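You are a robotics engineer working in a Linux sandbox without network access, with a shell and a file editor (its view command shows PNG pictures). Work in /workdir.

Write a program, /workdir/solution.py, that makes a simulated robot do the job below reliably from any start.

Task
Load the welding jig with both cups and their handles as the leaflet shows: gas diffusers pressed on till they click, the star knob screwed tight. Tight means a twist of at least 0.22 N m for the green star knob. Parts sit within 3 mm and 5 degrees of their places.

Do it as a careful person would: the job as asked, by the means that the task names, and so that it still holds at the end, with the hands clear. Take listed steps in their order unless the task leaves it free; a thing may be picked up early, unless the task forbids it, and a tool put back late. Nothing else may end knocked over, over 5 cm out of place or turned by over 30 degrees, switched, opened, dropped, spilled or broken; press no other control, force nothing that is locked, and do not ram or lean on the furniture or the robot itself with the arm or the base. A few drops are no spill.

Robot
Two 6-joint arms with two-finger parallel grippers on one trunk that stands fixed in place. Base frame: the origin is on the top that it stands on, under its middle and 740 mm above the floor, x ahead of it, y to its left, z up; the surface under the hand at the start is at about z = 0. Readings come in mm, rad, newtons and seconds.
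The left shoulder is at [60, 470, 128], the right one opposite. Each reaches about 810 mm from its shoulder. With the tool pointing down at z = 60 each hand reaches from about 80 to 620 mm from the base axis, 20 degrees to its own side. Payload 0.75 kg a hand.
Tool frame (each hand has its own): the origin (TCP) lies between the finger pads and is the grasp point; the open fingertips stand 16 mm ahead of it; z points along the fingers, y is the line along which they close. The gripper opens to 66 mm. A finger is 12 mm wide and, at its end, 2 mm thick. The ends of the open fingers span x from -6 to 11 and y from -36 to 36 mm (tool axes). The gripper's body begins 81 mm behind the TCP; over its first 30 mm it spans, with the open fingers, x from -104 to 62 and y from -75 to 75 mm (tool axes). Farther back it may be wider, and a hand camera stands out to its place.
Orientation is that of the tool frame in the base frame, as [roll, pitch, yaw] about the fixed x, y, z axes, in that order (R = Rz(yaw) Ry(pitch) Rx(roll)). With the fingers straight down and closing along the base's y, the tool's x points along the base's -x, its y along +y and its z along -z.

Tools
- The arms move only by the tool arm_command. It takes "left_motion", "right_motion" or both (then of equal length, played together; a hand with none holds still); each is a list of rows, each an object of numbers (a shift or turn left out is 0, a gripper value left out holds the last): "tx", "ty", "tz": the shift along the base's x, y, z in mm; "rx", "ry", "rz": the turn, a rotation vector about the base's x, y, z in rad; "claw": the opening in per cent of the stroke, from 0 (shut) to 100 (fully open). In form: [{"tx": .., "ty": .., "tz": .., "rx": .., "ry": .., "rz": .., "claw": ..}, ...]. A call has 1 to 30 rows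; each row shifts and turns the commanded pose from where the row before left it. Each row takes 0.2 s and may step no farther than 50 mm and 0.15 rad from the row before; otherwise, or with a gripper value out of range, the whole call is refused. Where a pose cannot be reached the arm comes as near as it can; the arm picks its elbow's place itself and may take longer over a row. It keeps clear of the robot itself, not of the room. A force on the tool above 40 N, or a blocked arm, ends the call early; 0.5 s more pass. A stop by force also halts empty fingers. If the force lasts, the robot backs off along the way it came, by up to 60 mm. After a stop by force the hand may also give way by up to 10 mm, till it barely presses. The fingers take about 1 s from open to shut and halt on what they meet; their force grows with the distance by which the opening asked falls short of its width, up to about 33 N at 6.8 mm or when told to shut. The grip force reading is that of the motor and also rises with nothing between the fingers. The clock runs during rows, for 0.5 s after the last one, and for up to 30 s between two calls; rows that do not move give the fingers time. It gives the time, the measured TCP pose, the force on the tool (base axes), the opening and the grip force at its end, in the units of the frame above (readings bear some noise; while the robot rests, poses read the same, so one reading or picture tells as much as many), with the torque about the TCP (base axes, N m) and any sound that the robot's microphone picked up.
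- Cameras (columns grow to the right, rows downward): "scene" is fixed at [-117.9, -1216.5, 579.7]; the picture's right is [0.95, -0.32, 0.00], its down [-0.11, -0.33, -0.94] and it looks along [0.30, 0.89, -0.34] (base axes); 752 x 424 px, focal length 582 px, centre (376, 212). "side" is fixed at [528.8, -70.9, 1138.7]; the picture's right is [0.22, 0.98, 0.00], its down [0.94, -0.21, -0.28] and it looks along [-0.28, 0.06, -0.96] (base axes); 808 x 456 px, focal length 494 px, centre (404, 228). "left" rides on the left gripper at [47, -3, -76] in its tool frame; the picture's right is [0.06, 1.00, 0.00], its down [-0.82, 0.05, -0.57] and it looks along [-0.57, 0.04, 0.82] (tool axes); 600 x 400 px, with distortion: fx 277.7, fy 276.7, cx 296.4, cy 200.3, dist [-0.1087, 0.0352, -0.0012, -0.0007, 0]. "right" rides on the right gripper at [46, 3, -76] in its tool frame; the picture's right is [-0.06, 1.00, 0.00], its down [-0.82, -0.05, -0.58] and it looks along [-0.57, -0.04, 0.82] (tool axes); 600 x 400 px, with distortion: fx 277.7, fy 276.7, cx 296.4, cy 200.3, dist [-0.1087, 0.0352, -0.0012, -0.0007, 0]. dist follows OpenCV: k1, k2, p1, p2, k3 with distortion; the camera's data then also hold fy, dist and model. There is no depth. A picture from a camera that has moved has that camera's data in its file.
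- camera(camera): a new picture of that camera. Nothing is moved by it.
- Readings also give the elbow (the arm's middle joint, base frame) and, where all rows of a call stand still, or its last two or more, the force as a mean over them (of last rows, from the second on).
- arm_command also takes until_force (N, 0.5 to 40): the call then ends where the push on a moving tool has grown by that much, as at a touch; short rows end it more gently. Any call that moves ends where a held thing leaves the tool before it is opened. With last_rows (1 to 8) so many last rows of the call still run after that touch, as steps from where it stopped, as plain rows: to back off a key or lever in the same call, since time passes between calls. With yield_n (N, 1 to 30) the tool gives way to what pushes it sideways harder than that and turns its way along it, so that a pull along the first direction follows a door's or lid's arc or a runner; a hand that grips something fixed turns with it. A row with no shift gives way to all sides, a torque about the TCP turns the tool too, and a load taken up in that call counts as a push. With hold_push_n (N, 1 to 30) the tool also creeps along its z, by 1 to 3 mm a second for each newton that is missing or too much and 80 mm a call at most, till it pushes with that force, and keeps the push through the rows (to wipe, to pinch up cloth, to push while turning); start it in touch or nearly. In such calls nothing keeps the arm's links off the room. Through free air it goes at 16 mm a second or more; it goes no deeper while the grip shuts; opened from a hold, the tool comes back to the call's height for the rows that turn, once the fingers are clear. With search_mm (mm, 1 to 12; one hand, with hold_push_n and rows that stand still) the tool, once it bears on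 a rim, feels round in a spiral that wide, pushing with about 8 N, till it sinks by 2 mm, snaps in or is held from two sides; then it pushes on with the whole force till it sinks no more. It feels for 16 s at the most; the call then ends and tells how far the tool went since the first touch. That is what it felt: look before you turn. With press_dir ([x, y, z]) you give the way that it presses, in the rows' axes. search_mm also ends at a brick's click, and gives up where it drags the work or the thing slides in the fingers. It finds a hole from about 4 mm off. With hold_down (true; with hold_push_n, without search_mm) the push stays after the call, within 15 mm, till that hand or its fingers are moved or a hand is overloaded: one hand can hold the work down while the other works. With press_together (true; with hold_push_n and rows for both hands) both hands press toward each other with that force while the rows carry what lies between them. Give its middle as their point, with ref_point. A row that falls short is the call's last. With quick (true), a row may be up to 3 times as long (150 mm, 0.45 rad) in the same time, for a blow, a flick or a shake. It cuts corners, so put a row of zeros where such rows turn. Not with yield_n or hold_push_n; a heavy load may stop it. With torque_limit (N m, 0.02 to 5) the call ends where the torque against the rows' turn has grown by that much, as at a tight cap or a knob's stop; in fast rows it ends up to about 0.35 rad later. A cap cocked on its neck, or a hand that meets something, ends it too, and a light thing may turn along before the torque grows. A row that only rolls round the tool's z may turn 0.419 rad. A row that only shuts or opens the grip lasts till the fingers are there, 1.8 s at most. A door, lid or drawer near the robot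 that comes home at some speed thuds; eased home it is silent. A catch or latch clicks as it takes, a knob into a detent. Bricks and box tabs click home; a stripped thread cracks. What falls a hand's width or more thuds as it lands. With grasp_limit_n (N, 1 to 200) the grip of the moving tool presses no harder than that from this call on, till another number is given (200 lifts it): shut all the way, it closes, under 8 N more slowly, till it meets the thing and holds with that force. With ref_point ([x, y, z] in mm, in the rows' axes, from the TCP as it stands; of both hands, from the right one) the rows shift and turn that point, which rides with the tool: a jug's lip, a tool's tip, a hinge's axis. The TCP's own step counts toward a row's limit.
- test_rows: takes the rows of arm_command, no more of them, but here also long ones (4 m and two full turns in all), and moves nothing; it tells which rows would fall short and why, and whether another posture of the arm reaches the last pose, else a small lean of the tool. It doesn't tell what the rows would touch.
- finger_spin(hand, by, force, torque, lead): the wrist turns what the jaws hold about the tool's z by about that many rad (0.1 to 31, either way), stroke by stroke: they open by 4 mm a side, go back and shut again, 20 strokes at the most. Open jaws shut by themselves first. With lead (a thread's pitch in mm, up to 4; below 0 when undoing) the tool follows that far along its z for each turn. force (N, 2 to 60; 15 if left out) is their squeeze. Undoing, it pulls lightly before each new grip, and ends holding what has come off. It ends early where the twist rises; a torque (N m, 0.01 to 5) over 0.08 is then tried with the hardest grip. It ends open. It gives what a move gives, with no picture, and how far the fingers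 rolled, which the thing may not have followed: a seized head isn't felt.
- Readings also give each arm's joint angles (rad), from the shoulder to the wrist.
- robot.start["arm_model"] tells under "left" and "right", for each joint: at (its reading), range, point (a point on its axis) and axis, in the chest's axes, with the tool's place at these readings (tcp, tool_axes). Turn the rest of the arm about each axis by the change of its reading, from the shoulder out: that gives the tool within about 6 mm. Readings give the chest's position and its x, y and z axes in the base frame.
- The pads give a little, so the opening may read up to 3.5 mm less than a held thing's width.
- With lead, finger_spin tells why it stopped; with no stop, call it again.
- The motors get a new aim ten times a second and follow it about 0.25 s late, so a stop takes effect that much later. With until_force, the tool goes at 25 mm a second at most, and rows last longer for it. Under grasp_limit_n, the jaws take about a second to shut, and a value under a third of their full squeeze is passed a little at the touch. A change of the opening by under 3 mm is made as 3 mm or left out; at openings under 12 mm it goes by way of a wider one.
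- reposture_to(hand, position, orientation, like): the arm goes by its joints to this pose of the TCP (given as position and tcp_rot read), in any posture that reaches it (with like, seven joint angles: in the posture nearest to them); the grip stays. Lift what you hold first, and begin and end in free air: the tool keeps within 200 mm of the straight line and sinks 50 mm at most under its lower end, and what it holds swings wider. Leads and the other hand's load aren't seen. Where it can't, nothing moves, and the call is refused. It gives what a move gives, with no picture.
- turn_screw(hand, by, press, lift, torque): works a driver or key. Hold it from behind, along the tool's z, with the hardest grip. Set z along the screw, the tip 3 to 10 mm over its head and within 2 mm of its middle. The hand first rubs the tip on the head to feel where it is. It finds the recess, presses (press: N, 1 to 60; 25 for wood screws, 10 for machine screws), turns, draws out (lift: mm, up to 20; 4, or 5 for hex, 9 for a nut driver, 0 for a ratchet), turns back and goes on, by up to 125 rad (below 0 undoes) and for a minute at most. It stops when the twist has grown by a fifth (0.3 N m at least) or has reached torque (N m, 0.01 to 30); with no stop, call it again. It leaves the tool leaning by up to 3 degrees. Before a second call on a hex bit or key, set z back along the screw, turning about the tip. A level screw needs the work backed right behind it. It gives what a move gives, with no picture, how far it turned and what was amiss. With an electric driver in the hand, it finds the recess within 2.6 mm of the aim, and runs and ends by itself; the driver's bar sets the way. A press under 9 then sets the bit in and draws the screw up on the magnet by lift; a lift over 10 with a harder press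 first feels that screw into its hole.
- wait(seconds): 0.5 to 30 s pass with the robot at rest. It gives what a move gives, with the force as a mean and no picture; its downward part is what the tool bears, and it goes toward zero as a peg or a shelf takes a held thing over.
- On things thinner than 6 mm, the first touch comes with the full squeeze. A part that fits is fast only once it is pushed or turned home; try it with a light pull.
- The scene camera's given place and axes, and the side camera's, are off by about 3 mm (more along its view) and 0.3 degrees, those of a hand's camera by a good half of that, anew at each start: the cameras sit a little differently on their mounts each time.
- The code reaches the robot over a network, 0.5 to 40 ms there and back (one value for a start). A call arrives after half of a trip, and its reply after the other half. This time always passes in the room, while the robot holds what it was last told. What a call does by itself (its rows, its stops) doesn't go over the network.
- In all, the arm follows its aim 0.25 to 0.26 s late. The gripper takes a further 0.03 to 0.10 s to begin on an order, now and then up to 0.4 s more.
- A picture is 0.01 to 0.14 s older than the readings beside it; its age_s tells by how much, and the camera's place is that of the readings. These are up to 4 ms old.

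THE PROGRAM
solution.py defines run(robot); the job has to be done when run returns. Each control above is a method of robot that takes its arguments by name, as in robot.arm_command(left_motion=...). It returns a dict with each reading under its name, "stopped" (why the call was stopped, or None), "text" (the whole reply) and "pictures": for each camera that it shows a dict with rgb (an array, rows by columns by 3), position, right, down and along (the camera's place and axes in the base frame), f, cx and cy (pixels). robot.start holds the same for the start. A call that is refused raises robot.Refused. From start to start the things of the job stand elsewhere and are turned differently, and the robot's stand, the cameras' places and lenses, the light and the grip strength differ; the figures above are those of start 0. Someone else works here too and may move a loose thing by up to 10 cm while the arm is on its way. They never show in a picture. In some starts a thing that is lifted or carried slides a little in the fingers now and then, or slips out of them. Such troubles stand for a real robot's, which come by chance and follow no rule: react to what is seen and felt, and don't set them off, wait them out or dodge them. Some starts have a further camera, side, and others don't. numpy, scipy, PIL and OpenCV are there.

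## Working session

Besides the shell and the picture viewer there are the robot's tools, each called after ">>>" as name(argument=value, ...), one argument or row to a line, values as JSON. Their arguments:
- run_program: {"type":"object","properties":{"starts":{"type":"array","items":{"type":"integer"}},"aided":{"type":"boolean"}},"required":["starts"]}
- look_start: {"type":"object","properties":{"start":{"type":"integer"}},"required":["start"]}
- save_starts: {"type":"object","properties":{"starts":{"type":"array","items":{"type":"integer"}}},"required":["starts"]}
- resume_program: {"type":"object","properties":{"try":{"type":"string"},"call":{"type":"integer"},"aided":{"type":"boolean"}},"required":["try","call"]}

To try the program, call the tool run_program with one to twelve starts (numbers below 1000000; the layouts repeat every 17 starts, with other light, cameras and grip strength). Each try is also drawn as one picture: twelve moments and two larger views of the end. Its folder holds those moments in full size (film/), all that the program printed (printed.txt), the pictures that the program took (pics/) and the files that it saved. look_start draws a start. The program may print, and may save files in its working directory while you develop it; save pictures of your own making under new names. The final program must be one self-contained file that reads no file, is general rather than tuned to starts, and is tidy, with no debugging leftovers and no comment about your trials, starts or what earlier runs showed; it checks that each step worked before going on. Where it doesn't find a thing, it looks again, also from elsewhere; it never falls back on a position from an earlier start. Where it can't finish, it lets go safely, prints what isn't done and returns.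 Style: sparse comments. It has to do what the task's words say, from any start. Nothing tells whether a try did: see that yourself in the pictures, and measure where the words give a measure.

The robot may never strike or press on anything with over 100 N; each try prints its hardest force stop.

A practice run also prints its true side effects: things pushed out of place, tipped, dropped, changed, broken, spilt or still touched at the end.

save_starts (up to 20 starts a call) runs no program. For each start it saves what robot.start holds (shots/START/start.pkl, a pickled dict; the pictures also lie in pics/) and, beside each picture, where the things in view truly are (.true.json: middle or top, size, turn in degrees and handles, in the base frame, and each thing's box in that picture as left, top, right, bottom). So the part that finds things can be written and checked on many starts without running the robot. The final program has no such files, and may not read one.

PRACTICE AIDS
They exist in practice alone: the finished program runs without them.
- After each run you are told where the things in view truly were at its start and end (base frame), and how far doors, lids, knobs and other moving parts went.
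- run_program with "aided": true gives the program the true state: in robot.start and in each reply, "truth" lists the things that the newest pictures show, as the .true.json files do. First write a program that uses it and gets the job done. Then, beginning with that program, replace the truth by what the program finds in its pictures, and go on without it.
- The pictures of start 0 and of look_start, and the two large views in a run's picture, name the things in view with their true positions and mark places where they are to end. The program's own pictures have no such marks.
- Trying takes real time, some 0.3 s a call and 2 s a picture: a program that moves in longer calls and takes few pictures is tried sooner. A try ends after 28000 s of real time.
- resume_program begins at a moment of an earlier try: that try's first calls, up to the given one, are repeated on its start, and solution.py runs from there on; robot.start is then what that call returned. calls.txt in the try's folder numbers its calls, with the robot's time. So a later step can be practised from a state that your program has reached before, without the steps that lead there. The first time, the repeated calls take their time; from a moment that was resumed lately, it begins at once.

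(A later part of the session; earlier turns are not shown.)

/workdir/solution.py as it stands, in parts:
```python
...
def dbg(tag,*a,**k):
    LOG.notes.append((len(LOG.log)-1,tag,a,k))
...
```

```bash
cd /workdir && cat src/i_job.py
```

```text
# ---------------------------------------------------------------- the job

# heading, radius and roll of the hand about the left shoulder
SURVEY = ((0.1, 175, 0.8), (0.1, 175, -0.8), (-0.8, 175, -0.8), (-0.8, 175, 0.8), (-0.7, 290, 0), (-1.2, 400, -0.8),
          (-1.2, 400, 0.8), (-0.6, 400, 0.8), (-0.6, 400, 0), (-0.6, 400, -0.8), (0, 380, -0.8), (0, 380, 0.8))
BENCH_END = 650.0


class Job:
    def __init__(self, robot):
        self.arms = [Arm(robot, name) for name in ("left", "right")]
        self.parts, self.scenery = [], []
        self.held = None
        self.tight = False

    # ---- surroundings

    def things(self, without=None):
        """(shape, pose) of all that is known to stand on the bench."""
        trunk = np.mean([arm.base()[:2, 3] for arm in self.arms], axis=0)
        return [(PLATE, np.eye(4)), (PINS, np.eye(4)), (TRUNK, shift(*trunk)),
                *((shape, shift(*arm.foot[:2])) for arm in self.arms for shape in (FOOT_PLATE, ARM_FOOT)),
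                *self.scenery, *((part.kind.shape, part.pose) for part in self.parts if part is not without)]

    def screens(self, view, without=None):
        return [(part.kind.shape, inv(view.pose) @ part.pose) for part in self.parts if part is not without]

    def missing(self, kind):
        return len(kind.seats) - sum(part.kind is kind for part in self.parts)

    def open_seats(self, kind):
        taken = [part.pose for part in self.parts if part.kind is kind and part.seated]
        return [seat for seat in kind.seats if all(norm(gap(seat, pose)[:2]) > 30 for pose in taken)]

    def nearest_arm(self, point):
        return min(self.arms, key=lambda arm: norm(arm.foot[:2] - point[:2]))

    # ---- moving about

    def travel(self, goal, opening=None):
        """Goes to the goal over the top of everything."""
        arm, room, start = self.arm, Room(self.things(self.held)), self.arm.pose
        bodies = [(hand_shape(round(max(arm.opening, opening or 0))), np.eye(4))]
        bodies += [(self.held.kind.shape, self.held.in_hand)] if self.held else []
        hang = max(T[2, 3] - apply(T @ at, shape.corners)[:, 2].min() for shape, at in bodies for T in (start, goal))
        for height in np.arange(85, 330, 20) + hang:
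            path = arm.arc(start, goal, height)
            crossing = [T for T in path if T[2, 3] > height - 1]
            if all(room.clearance(shape, T @ at) > 17 for T in crossing for shape, at in bodies):
                break
        arm.glide(path, opening=opening)

    def attempt(self, step, *arguments):
        """Takes a step that may fall short without harm."""
        try:
            step(*arguments)
        except Trouble as trouble:
            print(trouble)
            dbg('trouble', str(trouble))
            self.arm.anchor()

    def park(self):
        self.arm.trim = np.eye(4)
        for _ in range(2):
            if norm(gap(self.arm.pose, self.arm.parked)[:3]) > 30:
                self.attempt(self.travel, self.arm.parked)

    def use(self, arm):
        """One arm works at a time; the other one stays parked."""
        if arm is not self.arm:
            self.park()
        self.arm = arm
        return arm

    # ---- looking

    def sight_jig(self, view):
        """Fits the jig where the arm expects it. While the arm is unsure, or where that fails, it searches freely too."""
        arm, screens, unsure = self.arm, self.screens(view), len(self.arm.sightings) < 6
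        best = Fit(view, JIG, inv(view.pose), arm.jig_spread(), screens, tries=600)
        if best.length > 300 and (unsure or best.support < 0.8):
            for guess in best.pose, inv(view.pose) @ spot_plate(view, arm.base()):
                for _ in range(3):
                    fit = Fit(view, JIG, guess, [4, 4, 4, 0.04, 0.04, 0.03], screens, tries=600)
                    guess = fit.pose
                best = fit if fit.support > best.support + (0.04 if unsure else 0.12) else best
        return best

    def look(self):
        """A picture whose pose is made exact by the jig, where that shows."""
        arm = self.arm
        arm.trim = np.eye(4)
        view = arm.look()
        if self.held:
            self.held.pose = arm.pose @ self.held.in_hand
        fit = self.sight_jig(view)
        dbg('jig', arm.name, fit.support, fit.length, to_twist(inv(arm.pose) @ inv(fit.pose) @ inv(arm.mount())))
        if fit.support > 0.75 and fit.length > 150:
            arm.learn(arm.q, fit)
            view.pose = inv(fit.pose)
            arm.trim = inv(arm.model(arm.q)) @ view.pose @ inv(arm.mount())
        dbg('view', view.pose, arm.gain, arm.level, arm.mount(), arm.opening, arm.base())
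        return view

    def look_from(self, goal):
        self.attempt(self.travel, goal, STROKE)
        return self.look()

    def calibrate(self):
        """Finds the jig and looks at it in several postures, so that the arm learns its errors."""
        arm = self.arm
        for x, y, z in (255, 250, 280), (290, 170, 310), (220, 110, 310), (260, 310, 310):
            self.face_jig(x, y, z)
            view = arm.look()
            balance(arm, view)
            arm.rough_base = inv(spot_plate(view, arm.base())) @ arm.base()
            view = self.look()
            if arm.sightings:
                break
        else:
            raise Trouble("the jig is not to be seen")
        view.screens = []
        fingers = Fit(view, finger_shape(arm.opening, "any"), inv(arm.mount()), [1.5, 1.5, 2, 0.002, 0.002, 0.002])
        if fingers.support > 0.6:
            arm.learn(None, fingers)
        heading, radius = arm.polar(shift(0, arm.side * 110) @ DOWN)[:2]
        for z, inward, roll in (200, 0, 0), (200, 0, 1.3), (190, 0, -1.3), (150, -0.5, 0):
            goal = arm.within_reach([heading, radius + 80 * inward, z, 0, inward, roll * arm.side])
            arm.glide(arm.arc(arm.pose, goal, 200))
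            self.look()
        arm.glide(arm.arc(arm.pose, arm.parked, 200))

    def face_jig(self, x, y, z):
        arm = self.arm
        goal = arm.base() @ shift(x, arm.side * y, z) @ turn(z=-arm.side * np.pi / 2) @ DOWN
        if norm(gap(arm.pose, goal)[:3]) > 15:
            arm.glide(arm.arc(arm.pose, goal, 0))

    def survey(self, askew=0.0):
        views = []
        for arm in map(self.use, self.arms):
            self.park()
            for heading, radius, roll in SURVEY:
                goal = arm.within_reach([heading * arm.side, radius, 285, 0, 0, (roll + askew) * arm.side])
                views.append(self.look_from(goal))
                dbg('survey')
        return views

    def is_loose_part(self, finders, part):
        """Tells a part from the things already known and from finished mugs, which it notes as obstacles."""
        centre = part.kind.centre(part.pose)[None]
        known = any(shape.distance(apply(inv(T), centre))[0] < 2 for shape, T in self.things() if shape is not PINS)
        if known or abs(apply(inv(self.arm.base()), centre)[0, 1]) > BENCH_END:
            return False
        mug = part.kind is CUP and CUP.tilt(part.pose) < 0.3 and has_handle(finders, part.pose)
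        self.scenery += [(MUG, part.pose)] if mug and part.quality > 0.5 else []
        return not mug

    def take_stock(self, views):
        finders = [Finder(view, self.things()) for view in views]
        for kind in filter(self.missing, LEAFLET_ORDER):
            for part in gather(finders, kind, kind.stands):
                dbg('seen', kind.name, part.quality, part.pose)
                if part.quality > 0.6 and self.is_loose_part(finders, part) and self.missing(kind):
                    self.parts.append(part)

    def look_round(self, point, roll):
        arm, room = self.use(self.nearest_arm(point)), Room(self.things())
        heading, radius = arm.polar(shift(*point[:2]) @ DOWN)[:2]
        for z in range(230, 331, 25):
            goal = arm.within_reach([heading, np.clip(radius - 30, 200, 430), z, 0, 0, roll])
            if room.clearance(hand_shape(STROKE), goal) > 17:
                break
        return self.look_from(goal)

    def search(self, kind, point):
        """Looks for a lost part, first round the point and then all over the bench."""
        def promise(part):
            return part.quality - 0.3 * ramp(norm(kind.centre(part.pose)[:2] - point[:2]), 150, 300)

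        finders, refuted = [], []
        for askew in None, 0, 0.8, -1.2:
            views = [self.look_round(point, roll) for roll in (-1.6, 0, 1.6)] if askew is None else self.survey(askew)
            finders += [Finder(view, self.things()) for view in views]
            for part in sorted(gather(finders, kind, kind.stands + kind.falls), key=promise, reverse=True):
                dbg('seen', kind.name, part.quality, part.pose, float(kind.tilt(part.pose)))
                place = kind.centre(part.pose)[:2]
                fresh = promise(part) > 0.3 and all(norm(place - spot) > 30 for spot in refuted)
                if fresh and self.is_loose_part(finders, part):
                    part = part if kind.tilt(part.pose) < 0.3 and part.quality > 0.8 else self.examine(part)
                    if part:
                        return self.parts.append(part)
                    refuted.append(place)
        raise Trouble(f"a {kind.name} is nowhere to be seen")

    def close_views(self, centre, first=0.0):
        """Yields pictures of a place from four sides, as far as the arm gets there."""
        arm, room = self.use(self.nearest_arm(centre)), Room(self.things())
        for side in first + np.arange(4) * np.pi / 2:
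            for back, lean in itertools.product((140, 170, 200), (0.35, 0, -0.3)):
                T = (shift(*centre) @ turn(z=side) @ shift(back, 0, back) @ turn(y=lean) @ turn(z=np.pi) @ DOWN
                     @ shift(*-arm.mount()[:3, 3]))
                if T[2, 3] > 85 and arm.ease(T) > 0 and room.hand_room(T, STROKE) > 15 and not arm.crowding(T, STROKE):
                    yield self.look_from(T)
                    break

    def examine(self, part):
        """Finds out how a part lies; gives None if it is no such part."""
        views = self.close_views(part.kind.centre(part.pose), np.arctan2(part.pose[1, 2], part.pose[0, 2]))
        finders = [Finder(view, self.things()) for view in views]
        part = likeliest(finders, part) if finders else part
        sure = part.quality > (0.75 if part.kind.mirrors(part.pose) else 0.45)
        return part if sure and self.is_loose_part(finders, part) else None

    def refit(self, view, part, pose, spread):
        fit = Fit(view, part.kind.shape, inv(view.pose) @ pose, spread, self.screens(view, part))
        dbg('fit', part.kind.name, fit.support, fit.length, fit.pose, gap(pose, view.pose @ fit.pose), fit.score)
        return fit

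    def locate(self, part):
        """Measures a loose part's pose anew from where the hand is."""
        view, kind, planned = self.look(), part.kind, part.pose
        finder, tipped = Finder(view, self.things(part)), kind.tilt(planned) > 0.03
        if kind.mirrors(planned):
            found = finder.sharpen(kind, planned)
            pose, support = found.pose, np.sqrt(found.quality)
        else:
            spread = [3, 3, 2.5, 0.04, 0.04, 0.1] if tipped else [3, 3, 2.5, 0.004, 0.004, 0.1 * bool(kind.period) + 1e-4]
            fit = max((self.refit(view, part, guess, level_spread(kind, guess, spread))
                       for guess in (planned, finder.overlap(kind, planned, 12)[1])), key=lambda fit: fit.score)
            pose, support = view.pose @ fit.pose, fit.support
        dbg('hover', kind.name, support, finder.overlap(kind, pose, 0)[0], finder.merit(Part(kind, pose, 0.0)), gap(planned, pose))
        if support < 0.45:
            raise Trouble(f"the {kind.name} does not lie where it did")
        if kind is BLOCK and not tipped:
            turned = finder.identify(kind, pose).pose
            pose = turned if norm(gap(pose, turned)[3:]) > 0.5 else pose
        part.pose = pose
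        if norm(gap(planned, pose)[:3]) > 18 or norm(gap(planned, pose)[3:]) > 0.3:
            raise Shifted(f"the {kind.name} lies otherwise than it seemed")

    def look_in_hand(self):
        """Measures how the part sits in the fingers; tells whether it was found there."""
        arm, part, view, best = self.arm, self.held, self.look(), None
        firm, loose = [1, 0.4, 1, 0.02, 0.04, 0.03], [3, 0.4, 3, 0.02, 0.16, 0.03]
        for slide, spread in [(0, firm)] + [(slide, loose) for slide in range(0, 31, 5)]:
            pose = shift(z=-slide) @ arm.pose @ part.in_hand
            fit = self.refit(view, part, pose, respread(inv(pose) @ arm.pose @ shift(*PAD), spread))
            merit = fit.support + 0.15 * (spread is firm)
            if best is None or merit > best[0]:
                best = merit, fit
            if best[0] > 0.9:
                break
        fit = best[1]
        dbg('inhand', part.kind.name, fit.support, gap(part.in_hand, arm.mount() @ fit.pose), arm.opening)
        if fit.support > 0.35:
            part.pose, part.in_hand = view.pose @ fit.pose, arm.mount() @ fit.pose
        return fit.support > 0.35

    def check_hold(self, move, slack):
        part = move.part
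        if not move.grasp.fits(self.arm.opening):
            raise Trouble(f"the {part.kind.name} has slipped out of the fingers")
        if not move.grasp.blind and not part.kind.mirrors(part.pose):
            found = self.look_in_hand()
            slip = to_twist(shift(*-PAD) @ part.in_hand @ move.grasp.pose @ shift(*PAD))
            if not found or norm(slip[:3]) > slack or norm(slip[3:]) > 0.2:
                raise Trouble(f"the {part.kind.name} has slid in the fingers")

    def inspect(self, view, part, seat):
        """Tells whether the part shows at its seat, and notes how well it sits there."""
        kind, proud = part.kind, KNOB.rest * (part.kind is KNOB)
        guess = shift(z=proud / 2) @ seat
        fit = self.refit(view, part, guess, level_spread(kind, guess, [1.5, 1.5, 3, 0.04, 0.04, 0.04 + proud / 30]))
        if fit.support < 0.7:
            loose = self.refit(view, part, shift(z=4) @ guess, level_spread(kind, guess, [3, 3, 5, 0.15, 0.15, 0.1]))
            fit = loose if loose.support > fit.support + 0.15 else fit
        dbg('share', kind.name, fit.support, float(fit.share_of(kind.tone)), fit.length)
        if fit.support < 0.45 or fit.support * fit.share_of(kind.tone) < 0.27 or fit.length < 70:
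            return False
        pose = view.pose @ fit.pose
        off, turned = kind.centre(pose) - kind.centre(seat), gap(seat, pose)[3:]
        dbg('check', kind.name, fit.support, np.r_[off, turned])
        straight = norm(turned[:2]) < 0.075 and (abs(turned[2]) < 0.075 or kind.period < 1)
        part.seated = straight and norm(off[:2]) < 2.5 and off[2] < proud + 2.8 and (kind is not DIFFUSER or part.snapped)
        part.pose = seat if part.seated and kind is not KNOB else pose
        return True

    # ---- taking a part and putting it down

    def pick(self, move):
        arm, part, grasp = self.use(move.arm), move.part, move.grasp
        part.pose, arm.sounds = move.source, ""
        self.travel(part.pose @ grasp.pose @ shift(z=-HOVER), grasp.opening)
        self.locate(part)
        T = part.pose @ grasp.pose
        near = (apply(part.pose, part.kind.shape.corners)[:, 2].max() + 14 - apply(T, TIP)[2]) / -T[2, 2]
        if near < HOVER - 15:
            arm.line(T @ shift(z=-near), step=15)
            self.locate(part)
            T = part.pose @ grasp.pose
        arm.line(shift(z=1.5) @ T, step=12)
        arm.settle(T, PAD, 1.2)
        arm.grip(0)
        dbg('grip', part.kind.name, arm.opening, gap(arm.pose, T))
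        if not grasp.fits(arm.opening):
            raise Trouble(f"the {part.kind.name} is not between the fingers")
        part.in_hand = inv(arm.pose) @ part.pose
        part.in_hand[1, 3] -= apply(part.in_hand @ grasp.pose, PAD)[1]
        self.held, part.origin = part, part.pose
        arm.lift(part.kind.mass)
        self.check_hold(move, 7)

    def set_down(self, pose):
        arm, part = self.arm, self.held
        way = gap(arm.pose @ part.in_hand, pose)
        if norm(way[:2]) > 15 or norm(way[3:]) > 0.3:
            self.travel(shift(z=35) @ pose @ inv(part.in_hand))
            if not part.kind.mirrors(pose):
                self.look_in_hand()
            arm.line(shift(z=12) @ pose @ inv(part.in_hand), step=8)
        arm.line(shift(z=-1.5) @ pose @ inv(part.in_hand), step=4, free=False)
        part.pose = pose

    def let_go(self, move):
        arm, self.held = self.arm, None
        arm.grip(move.grasp.opening)
        if move.part.kind is HANDLE and move.part.pose[2, 3] > 45:
            arm.line(shift(*(-18 * arm.pose[:2, 2])) @ arm.pose, step=4)
        arm.withdraw(HOVER - 5)

    # ---- seating it

    def insert(self, move):
        arm, part, kind = self.arm, move.part, move.part.kind

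        def tool(height):
            return shift(z=height) @ move.seat @ inv(part.in_hand)

        def height():
            return gap(move.seat, arm.pose @ part.in_hand)[2]

        def sink(aim, enough):
            arm.line(tool(aim), step=4, free=False)
            for radius in 0.8, 1.5, 2.2:
                dbg('sink', aim, gap(move.seat, arm.pose @ part.in_hand))
                if height() < enough:
                    break
                arm.glide([shift(*xyz) @ tool(aim) for xyz in circle(radius, 0, count=8)] + [tool(aim)], free=False)
            return height() < enough

        aside = shift(*move.seat[:3, 0] * kind.detour[0])
        self.travel(aside @ tool(max(kind.touch + 15, kind.detour[1] + 10)))
        self.check_hold(move, 30)
        arm.line(aside @ tool(kind.touch + 5), step=8)
        for _ in range(3):
            self.check_hold(move, 30)
            arm.settle(tool(kind.touch + 3), part.in_hand[:3, 3], 0.7)
            dbg('over', gap(move.seat, arm.pose @ part.in_hand))
            if sink(kind.touch - 5.5, kind.touch - 3):
                sink(kind.rest - 1.5, kind.rest + 2.5)
                self.look_in_hand()
                dbg('down', gap(move.seat, arm.pose @ part.in_hand))
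                if height() < kind.touch - 3:
                    return
            arm.line(shift(z=kind.touch + 6 - height()) @ arm.pose, step=4)
        raise Trouble(f"the {kind.name} does not go onto its seat")

    def press_home(self, move):
        """Grips the diffuser above its shoulder and pushes, ever harder, until it snaps."""
        arm = self.arm
        T = shift(z=SHOULDER - apply(move.grasp.pose, TIP)[2]) @ move.seat @ move.grasp.pose
        arm.grip(move.grasp.width + 6)
        self.held = None
        arm.line(shift(z=3) @ T, step=8)
        arm.settle(shift(z=2) @ T, PAD, 1.0)
        arm.grip(0)
        for push in range(8, 33, 4):
            if arm.clicked:
                break
            arm.load = -push
            arm.glide([shift(z=gap(T, arm.pose)[2]) @ T], free=False)
            dbg('press', push, gap(T, arm.pose), arm.reply[arm.name + '_ft_force'], arm.opening, arm.sounds)
        arm.load = 0
        arm.follow([arm.q], free=False)

    def jammed(self, move):
        part = move.part
        unseated = part.kind is HANDLE and part in self.parts and not part.seated and move.seat is not None
        return unseated and norm(gap(part.pose, move.seat)[:3]) < 7

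    def tamp(self, move):
        """Rights a handle that has jammed in its slot, by a light push of the shut fingertips on its upper leg."""
        arm, T = self.use(move.arm), move.seat @ move.grasp.pose
        corners = apply(T, finger_shape(0).corners)
        lowest = corners[corners[:, 2] < corners[:, 2].min() + 1].mean(0)
        T = shift(*(HANDLE.centre(move.seat) + HANDLE_SPAN / 2 * UP - lowest)) @ T
        self.travel(shift(z=30) @ T, 0)
        arm.line(shift(z=10) @ T, step=8)
        arm.settle(shift(z=8) @ T, TIP, 1.0)
        arm.line(shift(z=-1.5) @ T, step=3, free=False)
        arm.line(shift(z=30) @ T, step=8)
        self.inspect(self.look_from(shift(z=30) @ T @ shift(z=-30)), move.part, move.seat)

    def tighten(self, knob):
        """Screws the knob down stroke by stroke until it resists with the twist TIGHT."""
        arm, seat = self.use(self.nearest_arm(np.zeros(2))), KNOB.seats[0]
        grips = [seat @ turn(z=yaw_of(knob.pose)) @ spin @ shift(z=26) @ DOWN for spin in KNOB.spins]
        T = min(grips, key=lambda T: arm.joints_for(T)[5] if arm.ease(shift(z=40) @ T) > 0 else np.inf)
        arm.grip(56)
        self.travel(shift(z=40) @ T)
        stroke, lead = (2.9 - arm.q[5]) // KNOB.period * KNOB.period, THREAD_PITCH / (2 * np.pi)
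        arm.line(shift(z=gap(seat, knob.pose)[2]) @ T, step=10)
        for _ in range(14):
            arm.settle(shift(z=max(gap(seat, knob.pose)[2], 0)) @ T, np.zeros(3), 1.0)
            start = arm.q[5]
            arm.grip(0)
            whole = arm.roll(stroke, stroke * lead, torque_limit=0.2)
            dbg('stroke', whole, arm.q[5], arm.twist, arm.opening, gap(seat, knob.pose)[2])
            while (not whole or arm.twist > 0.2) and arm.twist < TIGHT and arm.q[5] < 2.85 and arm.opening > 35:
                arm.roll(0.1)
                dbg('twist', arm.q[5], arm.twist, arm.opening)
            resists, turned = arm.twist >= TIGHT, arm.q[5] - start
            knob.pose = knob.pose @ shift(z=-turned * lead) @ turn(z=-turned)
            arm.grip(56)
            if resists or abs(turned - stroke) > 0.15:
                break
            arm.roll(-turned)
        arm.line(shift(z=45) @ arm.pose, step=10)
        seen = self.inspect(self.look(), knob, seat @ turn(z=yaw_of(knob.pose)))
        self.tight = resists and seen and gap(seat, knob.pose)[2] < 2.5

    # ---- the whole of it

    def carry_out(self, move):
        part = move.part
        dbg('move', part.kind.name, move.arm.name, move.cost, move.seat is not None, move.grasp.pose, move.source, move.target)
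        self.pick(move)
        if move.seat is None:
            self.set_down(move.target)
            return self.let_go(move)
        self.insert(move)
        if part.kind is DIFFUSER:
            self.press_home(move)
        self.let_go(move)
        part.snapped = self.arm.clicked
        if not self.inspect(self.look(), part, move.seat):
            raise Trouble(f"the {part.kind.name} is not at its seat")

    def recover(self, move, known):
        """Puts the part back if it is still held, frees the hand, and finds out where the part is."""
        arm, part = self.arm, move.part
        arm.load, part.snapped = 0, arm.clicked
        for _ in range(3):
            if self.held and move.grasp.fits(arm.opening) and not known and not part.snapped:
                with contextlib.suppress(Trouble):
                    self.set_down(part.origin)
                    known = move.grasp.fits(arm.opening)
        point = apply(arm.pose, PAD)
        with contextlib.suppress(Trouble):
            self.let_go(move)
        arm.anchor()
        if not known and move.seat is not None and norm(point[:2] - move.seat[:2, 3]) < 30:
            views = itertools.chain([self.look()], self.close_views(part.kind.centre(move.seat)))
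            known = any(self.inspect(view, part, move.seat) for view in views)
        if not known:
            self.parts.remove(part)
            self.search(part.kind, point)

    def next_move(self, kind):
        def planner(part):
            return Planner(self.arms, Room(self.things(part)), part, self.open_seats(part.kind))

        loose = [part for part in self.parts if not part.seated]
        planners = [planner(part) for part in loose if part.kind is kind]
        plans = [list(map(Planner.direct, planners, order)) for order in itertools.permutations(range(len(planners)))]
        move = cheapest(min(plans, key=lambda plan: sum(min(move.cost, 7) for move in plan)))
        if move.cost > 6:
            move = cheapest([move, *(planner.relay(move.cost) for planner in planners)])
        for wanted in (planner.part for planner in planners):
            for distance, k in sorted((norm(gap(part.pose, wanted.pose)[:2]), k) for k, part in enumerate(loose)):
                if move.cost == np.inf and distance < ELBOW_ROOM - 10 and (distance or kind.tilt(wanted.pose) > 0.3):
                    move = planner(loose[k]).shunt(wanted.pose[:2, 3])
        if move.cost == np.inf:
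            raise Trouble(f"found no way to take the {kind.name} to its seat")
        return move

    def load(self, kind):
        for _ in range(9 * len(kind.seats)):
            while self.missing(kind):
                self.search(kind, np.zeros(2))
            move = self.next_move(kind)
            try:
                self.carry_out(move)
            except Trouble as trouble:
                print(trouble)
                dbg('trouble', str(trouble))
                self.recover(move, isinstance(trouble, Shifted))
            for _ in range(3):
                if self.jammed(move):
                    self.attempt(self.tamp, move)
            if not self.open_seats(kind):
                return
        raise Trouble(f"the {kind.name} would not be seated")

    def work(self):
        for self.arm in self.arms:
            self.arm.anchor()
            self.face_jig(255, 250, 280)
        for self.arm in self.arms:
            self.calibrate()
        views = self.survey()
        self.scenery.append((LEAFLET, spot_leaflet(views)))
        self.take_stock(views)
        if any(map(self.missing, LEAFLET_ORDER)):
            self.take_stock(views + self.survey(0.8))
        for kind in LEAFLET_ORDER:
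            self.load(kind)
        for _ in range(5):
            if not self.tight:
                self.attempt(self.tighten, next(part for part in self.parts if part.kind is KNOB))

    def finish(self):
        self.arm.load = 0
        if self.held:
            self.attempt(self.set_down, self.held.origin)
        self.held = None
        self.attempt(self.arm.grip, self.arm.opening + 10)
        self.park()
        unseated = [f"{len(self.open_seats(kind))} x {kind.name}" for kind in LEAFLET_ORDER if self.open_seats(kind)]
        print("Not seated: " + ", ".join(unseated) if unseated else "All parts are seated.")
        print("The star knob is tight." if self.tight else "The star knob is not tight.")


def run(robot):
    job = Job(robot)
    try:
        job.work()
    except Trouble as trouble:
        print("Stopped:", trouble)
    finally:
        job.finish()
```

```bash
cd /workdir && cp solution.py dev/solution_dev_backup.py && cat > dev/final.sh <<'EOF'
#!/bin/bash
cd /workdir; cat src/[a-y]_*.py | grep -v '^\s*dbg(' > solution.py; python3 -m py_compile solution.py
EOF
chmod +x dev/final.sh && dev/final.sh && wc solution.py && grep -n "dbg\|open(\|pickle\|truth" solution.py; python3 -m pyflakes solution.py 2>&1 | head; python3 - <<'EOF'
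import ast,collections,re
src=open('/workdir/solution.py').read()
tree=ast.parse(src)
names=collections.Counter(re.findall(r'[A-Za-z_][A-Za-z_0-9]*',src))
defs=set()
for n in ast.walk(tree):
    if isinstance(n,(ast.FunctionDef,ast.ClassDef)): defs.add(n.name)
    elif isinstance(n,ast.Name) and isinstance(n.ctx,ast.Store): defs.add(n.id)
    elif isinstance(n,ast.Attribute) and isinstance(n.ctx,ast.Store): defs.add(n.attr)
    elif isinstance(n,ast.arg): defs.add(n.arg)
    elif isinstance(n,ast.alias): defs.add(n.asname or n.name)
print('used once:',[d for d in defs if names[d]<2])
print('max line',max(map(len,src.splitlines())))
print([ (i+1,len(l)) for i,l in enumerate(src.splitlines()) if len(l)>122])
EOF
grep -n "#" solution.py
```

```text
 1914 11485 92915 solution.py
python3.13: No module named pyflakes
used once: ['run']
max line 123
[(1349, 123)]
23:# ---------------------------------------------------------------- poses
95:# ---------------------------------------------------------------- shapes
226:# The jig's frame is the world frame: origin on the bench under the stud, the nipples at +x.
410:# ---------------------------------------------------------------- vision
617:# ---------------------------------------------------------------- kinematics
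654:# ---------------------------------------------------------------- the arms
681:    # joint zeros, base shift and turn, camera mount shift and turn, sag of shoulder and elbow
707:    # ---- state
767:    # ---- self-calibration
808:    # ---- motion
972:# ---------------------------------------------------------------- finding things on the bench
1201:# ---------------------------------------------------------------- planning
1261:            # Taken lying and seated on end, so the hand leans half of that turn. It is pinched just
1262:            # clear of its upper bend, and best with the camera above it.
1267:            # Only its rim can be tracked, and only from above.
1392:# ---------------------------------------------------------------- the job
1394:# heading, radius and roll of the hand about the left shoulder
1408:    # ---- surroundings
1430:    # ---- moving about
1466:    # ---- looking
1670:    # ---- taking a part and putting it down
1712:    # ---- seating it
1807:    # ---- the whole of it
```

>>> run_program(
  starts=[107,108,109,110,111,112,117,118],
)

```text
start 107: the program ran to its end; ended at 854 s after 561 calls; force stops 0; side effects: none; picture: runs/046_start107/film.png
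truly, at the start (base frame, mm): copper nest middle [478.0, 283.0, 9.0], turned -141.0 degrees; blue handle block middle [411.0, -188.0, 23.0], turned 24.0 degrees; small steel cup middle [287.0, 222.0, 31.0], turned 171.0 degrees; small cup handle middle [295.0, 145.0, 6.0], turned 96.0 degrees; red pressure disc middle [81.0, 101.0, 16.0], turned 10.0 degrees; copper nest middle [342.0, -483.0, 9.0], turned -148.0 degrees; blue handle block middle [443.0, -100.0, 23.0], turned 147.0 degrees; small steel cup middle [317.0, -312.0, 31.0], turned -178.0 degrees; small cup handle middle [412.0, -402.0, 6.0], turned -92.0 degrees; red pressure disc middle [518.0, -472.0, 16.0], turned -46.0 degrees; grey clamp bar middle [384.0, -55.0, 6.0], turned -85.0 degrees; brass collar middle [261.0, 347.0, 6.0], turned 132.0 degrees; gas diffuser middle [363.0, 74.0, 27.0], turned 172.0 degrees; gas diffuser middle [419.0, -316.0, 27.0], turned -45.0 degrees; green star knob middle [418.0, 105.0, 12.0], turned -113.0 degrees; leaflet middle [617.0, -62.0, 133.0], turned -81.0 degrees
truly, at the end (base frame, mm): copper nest middle [260.0, -40.0, 25.0], turned -66.0 degrees; blue handle block middle [260.0, -205.0, 39.0], turned -90.0 degrees; small steel cup middle [260.0, -40.0, 57.0], turned 126.0 degrees; small cup handle middle [259.0, -1.0, 60.0], turned 91.0 degrees; red pressure disc middle [260.0, -40.0, 98.0], turned -19.0 degrees; copper nest middle [260.0, -160.0, 25.0], turned 167.0 degrees; blue handle block middle [260.0, 6.0, 39.0], turned 90.0 degrees; small steel cup middle [260.0, -160.0, 57.0], turned -118.0 degrees; small cup handle middle [260.0, -198.0, 60.0], turned -92.0 degrees; red pressure disc middle [260.0, -160.0, 98.0], turned 14.0 degrees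; grey clamp bar middle [259.0, -100.0, 104.0], turned -90.0 degrees; brass collar middle [260.0, -100.0, 116.0], turned 43.0 degrees; gas diffuser middle [303.0, 0.0, 48.0], turned -143.0 degrees; gas diffuser middle [303.0, -200.0, 48.0], turned -90.0 degrees; green star knob middle [260.0, -100.0, 134.0], turned 145.0 degrees; espresso mug middle [615.0, 473.0, 31.0], turned 110.0 degrees
the cup handle does not lie where it did
All parts are seated.
The star knob is tight.

start 108: the program ran to its end; ended at 777 s after 523 calls; force stops 0; side effects: none; picture: runs/046_start108/film.png
truly, at the start (base frame, mm): copper nest middle [323.0, 148.0, 9.0], turned -46.0 degrees; blue handle block middle [183.0, 223.0, 23.0], turned 53.0 degrees; small steel cup middle [225.0, 444.0, 31.0], turned 36.0 degrees; small cup handle middle [447.0, 254.0, 6.0], turned 109.0 degrees; red pressure disc middle [463.0, 332.0, 16.0], turned 72.0 degrees; copper nest middle [440.0, -179.0, 9.0], turned -76.0 degrees; blue handle block middle [310.0, -533.0, 23.0], turned -35.0 degrees; small steel cup middle [126.0, -317.0, 31.0], turned 62.0 degrees; small cup handle middle [387.0, -308.0, 6.0], turned -122.0 degrees; red pressure disc middle [146.0, -209.0, 16.0], turned 94.0 degrees; grey clamp bar middle [390.0, -35.0, 6.0], turned 48.0 degrees; brass collar middle [311.0, 293.0, 6.0], turned -64.0 degrees; gas diffuser middle [421.0, 125.0, 27.0], turned -106.0 degrees; gas diffuser middle [439.0, -307.0, 27.0], turned -46.0 degrees; green star knob middle [307.0, -359.0, 12.0], turned -147.0 degrees; leaflet middle [620.0, -37.0, 133.0], turned -93.0 degrees
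truly, at the end (base frame, mm): copper nest middle [260.0, 10.0, 25.0], turned 59.0 degrees; blue handle block middle [260.0, 56.0, 39.0], turned 90.0 degrees; small steel cup middle [260.0, 10.0, 57.0], turned -54.0 degrees; small cup handle middle [260.0, 49.0, 60.0], turned 92.0 degrees; red pressure disc middle [260.0, 10.0, 98.0], turned 26.0 degrees; copper nest middle [260.0, -110.0, 25.0], turned -166.0 degrees; blue handle block middle [260.0, -155.0, 39.0], turned -90.0 degrees; small steel cup middle [260.0, -109.0, 57.0], turned 93.0 degrees; small cup handle middle [260.0, -148.0, 60.0], turned -91.0 degrees; red pressure disc middle [260.0, -110.0, 98.0], turned 94.0 degrees; grey clamp bar middle [260.0, -50.0, 104.0], turned 90.0 degrees; brass collar middle [260.0, -50.0, 116.0], turned -60.0 degrees; gas diffuser middle [303.0, 50.0, 48.0], turned -45.0 degrees; gas diffuser middle [303.0, -150.0, 48.0], turned -76.0 degrees; green star knob middle [260.0, -50.0, 134.0], turned -158.0 degrees; espresso mug middle [615.0, 523.0, 31.0], turned 110.0 degrees
All parts are seated.
The star knob is tight.

start 109: the program ran to its end; ended at 855 s after 702 calls; force stops 0; side effects: none; picture: runs/046_start109/film.png
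truly, at the start (base frame, mm): copper nest middle [285.0, 424.0, 9.0], turned 45.0 degrees; blue handle block middle [366.0, 147.0, 23.0], turned -55.0 degrees; small steel cup middle [358.0, 292.0, 31.0], turned -64.0 degrees; small cup handle middle [481.0, 157.0, 6.0], turned 82.0 degrees; red pressure disc middle [560.0, 240.0, 16.0], turned -5.0 degrees; copper nest middle [321.0, -286.0, 9.0], turned -161.0 degrees; blue handle block middle [572.0, -389.0, 23.0], turned 161.0 degrees; small steel cup middle [197.0, -447.0, 31.0], turned 96.0 degrees; small cup handle middle [423.0, -316.0, 6.0], turned -92.0 degrees; red pressure disc middle [170.0, -308.0, 16.0], turned 11.0 degrees; grey clamp bar middle [480.0, -21.0, 6.0], turned -81.0 degrees; brass collar middle [293.0, 231.0, 6.0], turned -27.0 degrees; gas diffuser middle [115.0, 2.0, 27.0], turned -15.0 degrees; gas diffuser middle [131.0, -192.0, 27.0], turned -82.0 degrees; green star knob middle [558.0, -445.0, 12.0], turned -2.0 degrees; leaflet middle [649.0, -47.0, 133.0], turned -85.0 degrees
truly, at the end (base frame, mm): copper nest middle [310.0, 10.0, 25.0], turned 91.0 degrees; blue handle block middle [310.0, 55.0, 39.0], turned 90.0 degrees; small steel cup middle [310.0, 9.0, 57.0], turned -154.0 degrees; small cup handle middle [310.0, -148.0, 60.0], turned -92.0 degrees; red pressure disc middle [311.0, 9.0, 98.0], turned -50.0 degrees; copper nest middle [310.0, -110.0, 25.0], turned 124.0 degrees; blue handle block middle [310.0, -155.0, 39.0], turned -90.0 degrees; small steel cup middle [311.0, -110.0, 57.0], turned 171.0 degrees; small cup handle middle [309.0, 48.0, 60.0], turned 91.0 degrees; red pressure disc middle [311.0, -110.0, 98.0], turned 11.0 degrees; grey clamp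 bar middle [310.0, -50.0, 104.0], turned -90.0 degrees; brass collar middle [310.0, -50.0, 116.0], turned -88.0 degrees; gas diffuser middle [353.0, 50.0, 48.0], turned 60.0 degrees; gas diffuser middle [353.0, -150.0, 48.0], turned -171.0 degrees; green star knob middle [310.0, -50.0, 134.0], turned -40.0 degrees
the copper nest does not lie where it did
All parts are seated.
The star knob is tight.

start 110: the program ran to its end; ended at 852 s after 552 calls; force stops 0; side effects: none; picture: runs/046_start110/film.png
truly, at the start (base frame, mm): copper nest middle [127.0, 217.0, 9.0], turned 57.0 degrees; blue handle block middle [361.0, 267.0, 23.0], turned -60.0 degrees; small steel cup middle [562.0, 345.0, 31.0], turned -37.0 degrees; small cup handle middle [423.0, 293.0, 6.0], turned 91.0 degrees; red pressure disc middle [346.0, 516.0, 16.0], turned 34.0 degrees; copper nest middle [150.0, -289.0, 9.0], turned 86.0 degrees; blue handle block middle [445.0, -44.0, 23.0], turned 178.0 degrees; small steel cup middle [168.0, -59.0, 31.0], turned 85.0 degrees; small cup handle middle [414.0, -131.0, 6.0], turned -72.0 degrees; red pressure disc middle [317.0, -403.0, 16.0], turned -40.0 degrees; grey clamp bar middle [448.0, 94.0, 6.0], turned -74.0 degrees; brass collar middle [477.0, 232.0, 6.0], turned -142.0 degrees; gas diffuser middle [386.0, 393.0, 27.0], turned -11.0 degrees; gas diffuser middle [503.0, -283.0, 27.0], turned 129.0 degrees; green star knob middle [315.0, -154.0, 12.0], turned -22.0 degrees; leaflet middle [626.0, 28.0, 133.0], turned -95.0 degrees
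truly, at the end (base frame, mm): copper nest middle [310.0, 110.0, 25.0], turned 177.0 degrees; blue handle block middle [310.0, 156.0, 39.0], turned 90.0 degrees; small steel cup middle [310.0, 109.0, 57.0], turned -114.0 degrees; small cup handle middle [310.0, -49.0, 60.0], turned -90.0 degrees; red pressure disc middle [311.0, 109.0, 98.0], turned -26.0 degrees; copper nest middle [310.0, -10.0, 25.0], turned -33.0 degrees; blue handle block middle [310.0, -56.0, 39.0], turned -90.0 degrees; small steel cup middle [310.0, -10.0, 57.0], turned 129.0 degrees; small cup handle middle [309.0, 149.0, 60.0], turned 91.0 degrees; red pressure disc middle [311.0, -10.0, 98.0], turned 5.0 degrees; grey clamp bar middle [311.0, 49.0, 104.0], turned -90.0 degrees; brass collar middle [310.0, 49.0, 116.0], turned -111.0 degrees; gas diffuser middle [353.0, 150.0, 48.0], turned 19.0 degrees; gas diffuser middle [353.0, -50.0, 48.0], turned 99.0 degrees; green star knob middle [310.0, 50.0, 134.0], turned -48.0 degrees
All parts are seated.
The star knob is tight.

start 111: the program ran to its end; ended at 837 s after 550 calls; force stops 0; side effects: none; picture: runs/046_start111/film.png
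truly, at the start (base frame, mm): copper nest middle [383.0, 147.0, 9.0], turned -51.0 degrees; blue handle block middle [501.0, 64.0, 23.0], turned -153.0 degrees; small steel cup middle [552.0, 236.0, 31.0], turned -158.0 degrees; small cup handle middle [306.0, 257.0, 6.0], turned 90.0 degrees; red pressure disc middle [495.0, 353.0, 16.0], turned -107.0 degrees; copper nest middle [546.0, -316.0, 9.0], turned -23.0 degrees; blue handle block middle [186.0, -261.0, 23.0], turned 114.0 degrees; small steel cup middle [342.0, -552.0, 31.0], turned 167.0 degrees; small cup handle middle [349.0, -316.0, 6.0], turned -110.0 degrees; red pressure disc middle [258.0, -465.0, 16.0], turned -40.0 degrees; grey clamp bar middle [455.0, -78.0, 6.0], turned 101.0 degrees; brass collar middle [303.0, 308.0, 6.0], turned 36.0 degrees; gas diffuser middle [334.0, 434.0, 27.0], turned -72.0 degrees; gas diffuser middle [347.0, -263.0, 27.0], turned -105.0 degrees; green star knob middle [564.0, -407.0, 12.0], turned -45.0 degrees; leaflet middle [653.0, -33.0, 133.0], turned -93.0 degrees
truly, at the end (base frame, mm): copper nest middle [310.0, 10.0, 25.0], turned 54.0 degrees; blue handle block middle [310.0, 56.0, 39.0], turned 89.0 degrees; small steel cup middle [310.0, 10.0, 57.0], turned 126.0 degrees; small cup handle middle [310.0, 49.0, 60.0], turned 92.0 degrees; red pressure disc middle [310.0, 11.0, 98.0], turned -152.0 degrees; copper nest middle [310.0, -110.0, 25.0], turned -8.0 degrees; blue handle block middle [310.0, -155.0, 39.0], turned -90.0 degrees; small steel cup middle [310.0, -110.0, 57.0], turned -88.0 degrees; small cup handle middle [310.0, -148.0, 60.0], turned -92.0 degrees; red pressure disc middle [310.0, -110.0, 98.0], turned 20.0 degrees;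 grey clamp bar middle [311.0, -49.0, 104.0], turned 90.0 degrees; brass collar middle [310.0, -49.0, 116.0], turned 50.0 degrees; gas diffuser middle [353.0, 50.0, 48.0], turned -58.0 degrees; gas diffuser middle [353.0, -150.0, 48.0], turned -150.0 degrees; green star knob middle [310.0, -50.0, 134.0], turned -158.0 degrees
the brass collar does not lie where it did
All parts are seated.
The star knob is tight.

start 112: the program ran to its end; ended at 843 s after 595 calls; force stops 0; side effects: none; picture: runs/046_start112/film.png
truly, at the start (base frame, mm): copper nest middle [133.0, 238.0, 9.0], turned -98.0 degrees; blue handle block middle [471.0, -150.0, 23.0], turned 124.0 degrees; small steel cup middle [185.0, 79.0, 31.0], turned -61.0 degrees; small cup handle middle [452.0, 162.0, 6.0], turned 78.0 degrees; red pressure disc middle [482.0, 16.0, 16.0], turned 83.0 degrees; copper nest middle [209.0, -499.0, 9.0], turned -144.0 degrees; blue handle block middle [357.0, -491.0, 23.0], turned 76.0 degrees; small steel cup middle [252.0, -371.0, 31.0], turned 100.0 degrees; small cup handle middle [355.0, -376.0, 6.0], turned -110.0 degrees; red pressure disc middle [129.0, -259.0, 16.0], turned -46.0 degrees; grey clamp bar middle [415.0, -75.0, 6.0], turned -84.0 degrees; brass collar middle [426.0, -279.0, 6.0], turned 63.0 degrees; gas diffuser middle [316.0, 125.0, 27.0], turned 61.0 degrees; gas diffuser middle [327.0, -307.0, 27.0], turned 20.0 degrees; green star knob middle [426.0, -480.0, 12.0], turned 173.0 degrees; leaflet middle [653.0, -69.0, 133.0], turned -93.0 degrees
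truly, at the end (base frame, mm): copper nest middle [310.0, -40.0, 25.0], turned 111.0 degrees; blue handle block middle [310.0, 6.0, 39.0], turned 90.0 degrees; small steel cup middle [310.0, -40.0, 57.0], turned 122.0 degrees; small cup handle middle [311.0, -198.0, 60.0], turned -92.0 degrees; red pressure disc middle [310.0, -40.0, 98.0], turned 68.0 degrees; copper nest middle [310.0, -160.0, 25.0], turned -174.0 degrees; blue handle block middle [311.0, -205.0, 39.0], turned -91.0 degrees; small steel cup middle [310.0, -159.0, 57.0], turned 160.0 degrees; small cup handle middle [310.0, -1.0, 60.0], turned 91.0 degrees; red pressure disc middle [310.0, -160.0, 98.0], turned -76.0 degrees; grey clamp bar middle [311.0, -100.0, 104.0], turned -90.0 degrees; brass collar middle [310.0, -100.0, 116.0], turned 33.0 degrees; gas diffuser middle [353.0, 0.0, 48.0], turned 120.0 degrees; gas diffuser middle [353.0, -200.0, 48.0], turned -25.0 degrees; green star knob middle [310.0, -100.0, 134.0], turned 144.0 degrees
the left arm stopped: stopped in row 6 (left hand): the held thing left the tool; the commanded pose is now the measured one
All parts are seated.
The star knob is tight.

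start 117: the program ran to its end; ended at 845 s after 615 calls; force stops 0; side effects: none; picture: runs/046_start117/film.png
truly, at the start (base frame, mm): copper nest middle [533.0, 388.0, 9.0], turned -44.0 degrees; blue handle block middle [330.0, 323.0, 23.0], turned -122.0 degrees; small steel cup middle [212.0, 574.0, 31.0], turned 117.0 degrees; small cup handle middle [390.0, 317.0, 6.0], turned 65.0 degrees; red pressure disc middle [79.0, 277.0, 16.0], turned 167.0 degrees; copper nest middle [108.0, -257.0, 9.0], turned -106.0 degrees; blue handle block middle [217.0, -278.0, 23.0], turned -169.0 degrees; small steel cup middle [95.0, -127.0, 31.0], turned 80.0 degrees; small cup handle middle [354.0, -179.0, 6.0], turned -106.0 degrees; red pressure disc middle [520.0, -307.0, 16.0], turned 133.0 degrees; grey clamp bar middle [364.0, -64.0, 6.0], turned -97.0 degrees; brass collar middle [365.0, 78.0, 6.0], turned -38.0 degrees; gas diffuser middle [171.0, 361.0, 27.0], turned 109.0 degrees; gas diffuser middle [173.0, -57.0, 27.0], turned -46.0 degrees; green star knob middle [491.0, -210.0, 12.0], turned 12.0 degrees; leaflet middle [574.0, 75.0, 133.0], turned -90.0 degrees
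truly, at the end (base frame, mm): copper nest middle [260.0, 160.0, 25.0], turned -14.0 degrees; blue handle block middle [260.0, 205.0, 39.0], turned 90.0 degrees; small steel cup middle [260.0, 160.0, 57.0], turned -3.0 degrees; small cup handle middle [260.0, 198.0, 60.0], turned 92.0 degrees; red pressure disc middle [260.0, 160.0, 98.0], turned -178.0 degrees; copper nest middle [260.0, 40.0, 25.0], turned 117.0 degrees; blue handle block middle [260.0, -6.0, 39.0], turned -90.0 degrees; small steel cup middle [260.0, 40.0, 57.0], turned 80.0 degrees; small cup handle middle [259.0, 2.0, 60.0], turned -90.0 degrees; red pressure disc middle [260.0, 39.0, 98.0], turned -167.0 degrees; grey clamp bar middle [259.0, 99.0, 104.0], turned -90.0 degrees; brass collar middle [260.0, 100.0, 116.0], turned -9.0 degrees; gas diffuser middle [303.0, 200.0, 48.0], turned 168.0 degrees; gas diffuser middle [303.0, 0.0, 48.0], turned -106.0 degrees; green star knob middle [260.0, 100.0, 134.0], turned 50.0 degrees; espresso mug middle [623.0, 457.0, 31.0], turned -75.0 degrees
the copper nest does not lie where it did
All parts are seated.
The star knob is tight.

start 118: the program ran to its end; ended at 887 s after 650 calls; force stops 0; side effects: none; picture: runs/046_start118/film.png
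truly, at the start (base frame, mm): copper nest middle [234.0, 257.0, 9.0], turned 7.0 degrees; blue handle block middle [18.0, 206.0, 23.0], turned -138.0 degrees; small steel cup middle [137.0, 250.0, 31.0], turned -88.0 degrees; small cup handle middle [311.0, 251.0, 6.0], turned 104.0 degrees; red pressure disc middle [271.0, 454.0, 16.0], turned 75.0 degrees; copper nest middle [153.0, -139.0, 9.0], turned -58.0 degrees; blue handle block middle [355.0, -353.0, 23.0], turned -113.0 degrees; small steel cup middle [29.0, -248.0, 31.0], turned 173.0 degrees; small cup handle middle [308.0, -188.0, 6.0], turned -136.0 degrees; red pressure disc middle [490.0, -365.0, 16.0], turned -106.0 degrees; grey clamp bar middle [341.0, 71.0, 6.0], turned 135.0 degrees; brass collar middle [367.0, 206.0, 6.0], turned -176.0 degrees; gas diffuser middle [190.0, 386.0, 27.0], turned -26.0 degrees; gas diffuser middle [373.0, -100.0, 27.0], turned 48.0 degrees; green star knob middle [321.0, -56.0, 12.0], turned -11.0 degrees; leaflet middle [550.0, -66.0, 133.0], turned -81.0 degrees
truly, at the end (base frame, mm): copper nest middle [210.0, 110.0, 25.0], turned 97.0 degrees; blue handle block middle [210.0, 155.0, 39.0], turned 90.0 degrees; small steel cup middle [210.0, 110.0, 57.0], turned -104.0 degrees; small cup handle middle [210.0, 148.0, 60.0], turned 92.0 degrees; red pressure disc middle [210.0, 110.0, 98.0], turned 15.0 degrees; copper nest middle [210.0, -10.0, 25.0], turned -168.0 degrees; blue handle block middle [210.0, -55.0, 39.0], turned -90.0 degrees; small steel cup middle [210.0, -9.0, 57.0], turned 172.0 degrees; small cup handle middle [210.0, -49.0, 60.0], turned -91.0 degrees; red pressure disc middle [210.0, -10.0, 98.0], turned -47.0 degrees; grey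 clamp bar middle [209.0, 51.0, 104.0], turned 90.0 degrees; brass collar middle [210.0, 50.0, 116.0], turned 154.0 degrees; gas diffuser middle [253.0, 150.0, 48.0], turned 21.0 degrees; gas diffuser middle [253.0, -50.0, 48.0], turned -13.0 degrees; green star knob middle [210.0, 50.0, 134.0], turned 145.0 degrees; espresso mug middle [573.0, 407.0, 31.0], turned -75.0 degrees
the copper nest does not lie where it did
All parts are seated.
The star knob is tight.
```

View /workdir/runs/046_start112/film.png

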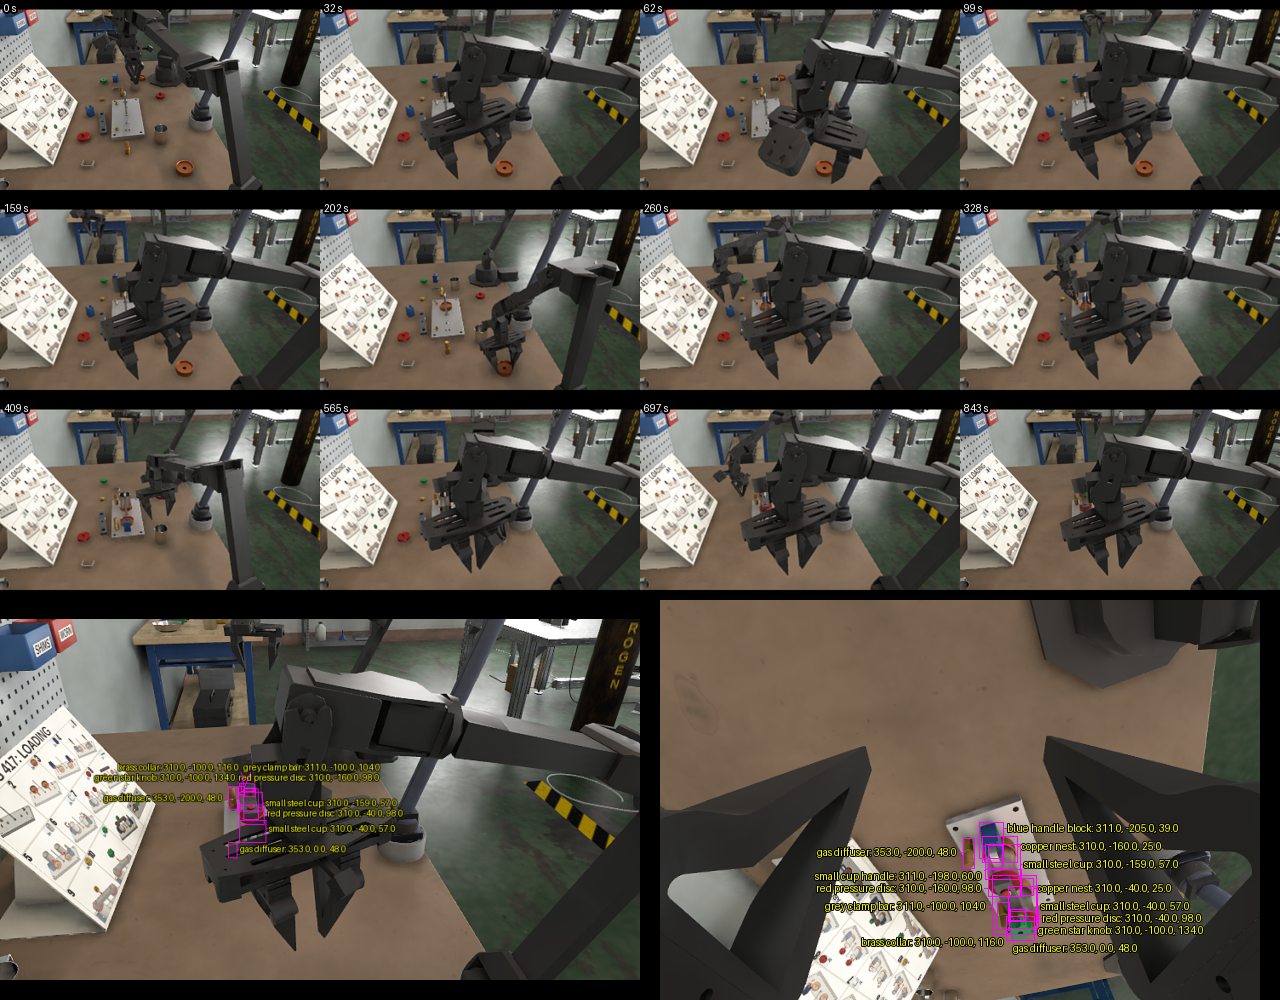

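```bash
cd /workdir && ls runs/046_start112 && cat runs/046_start112/printed.txt && grep -n -i "snap\|click\|thud\|left the tool" runs/046_start112/calls.txt | cut -c1-250 | head; tail -15 runs/046_start112/calls.txt | cut -c1-220
```

```text
calls.txt
film
film.png
pics
printed.txt
solution.py
the left arm stopped: stopped in row 6 (left hand): the held thing left the tool; the commanded pose is now the measured one
All parts are seated.
The star knob is tight.
581 819.7 s arm_command
582 821.3 s arm_command
583 824.7 s arm_command
584 825.6 s arm_command
585 828.9 s arm_command
586 830.2 s arm_command
587 831.8 s arm_command
588 833.2 s arm_command
589 833.9 s arm_command
590 834.6 s arm_command
591 835.7 s arm_command
592 837.9 s arm_command
593 837.9 s camera
594 838.9 s arm_command
595 842.6 s arm_command
```

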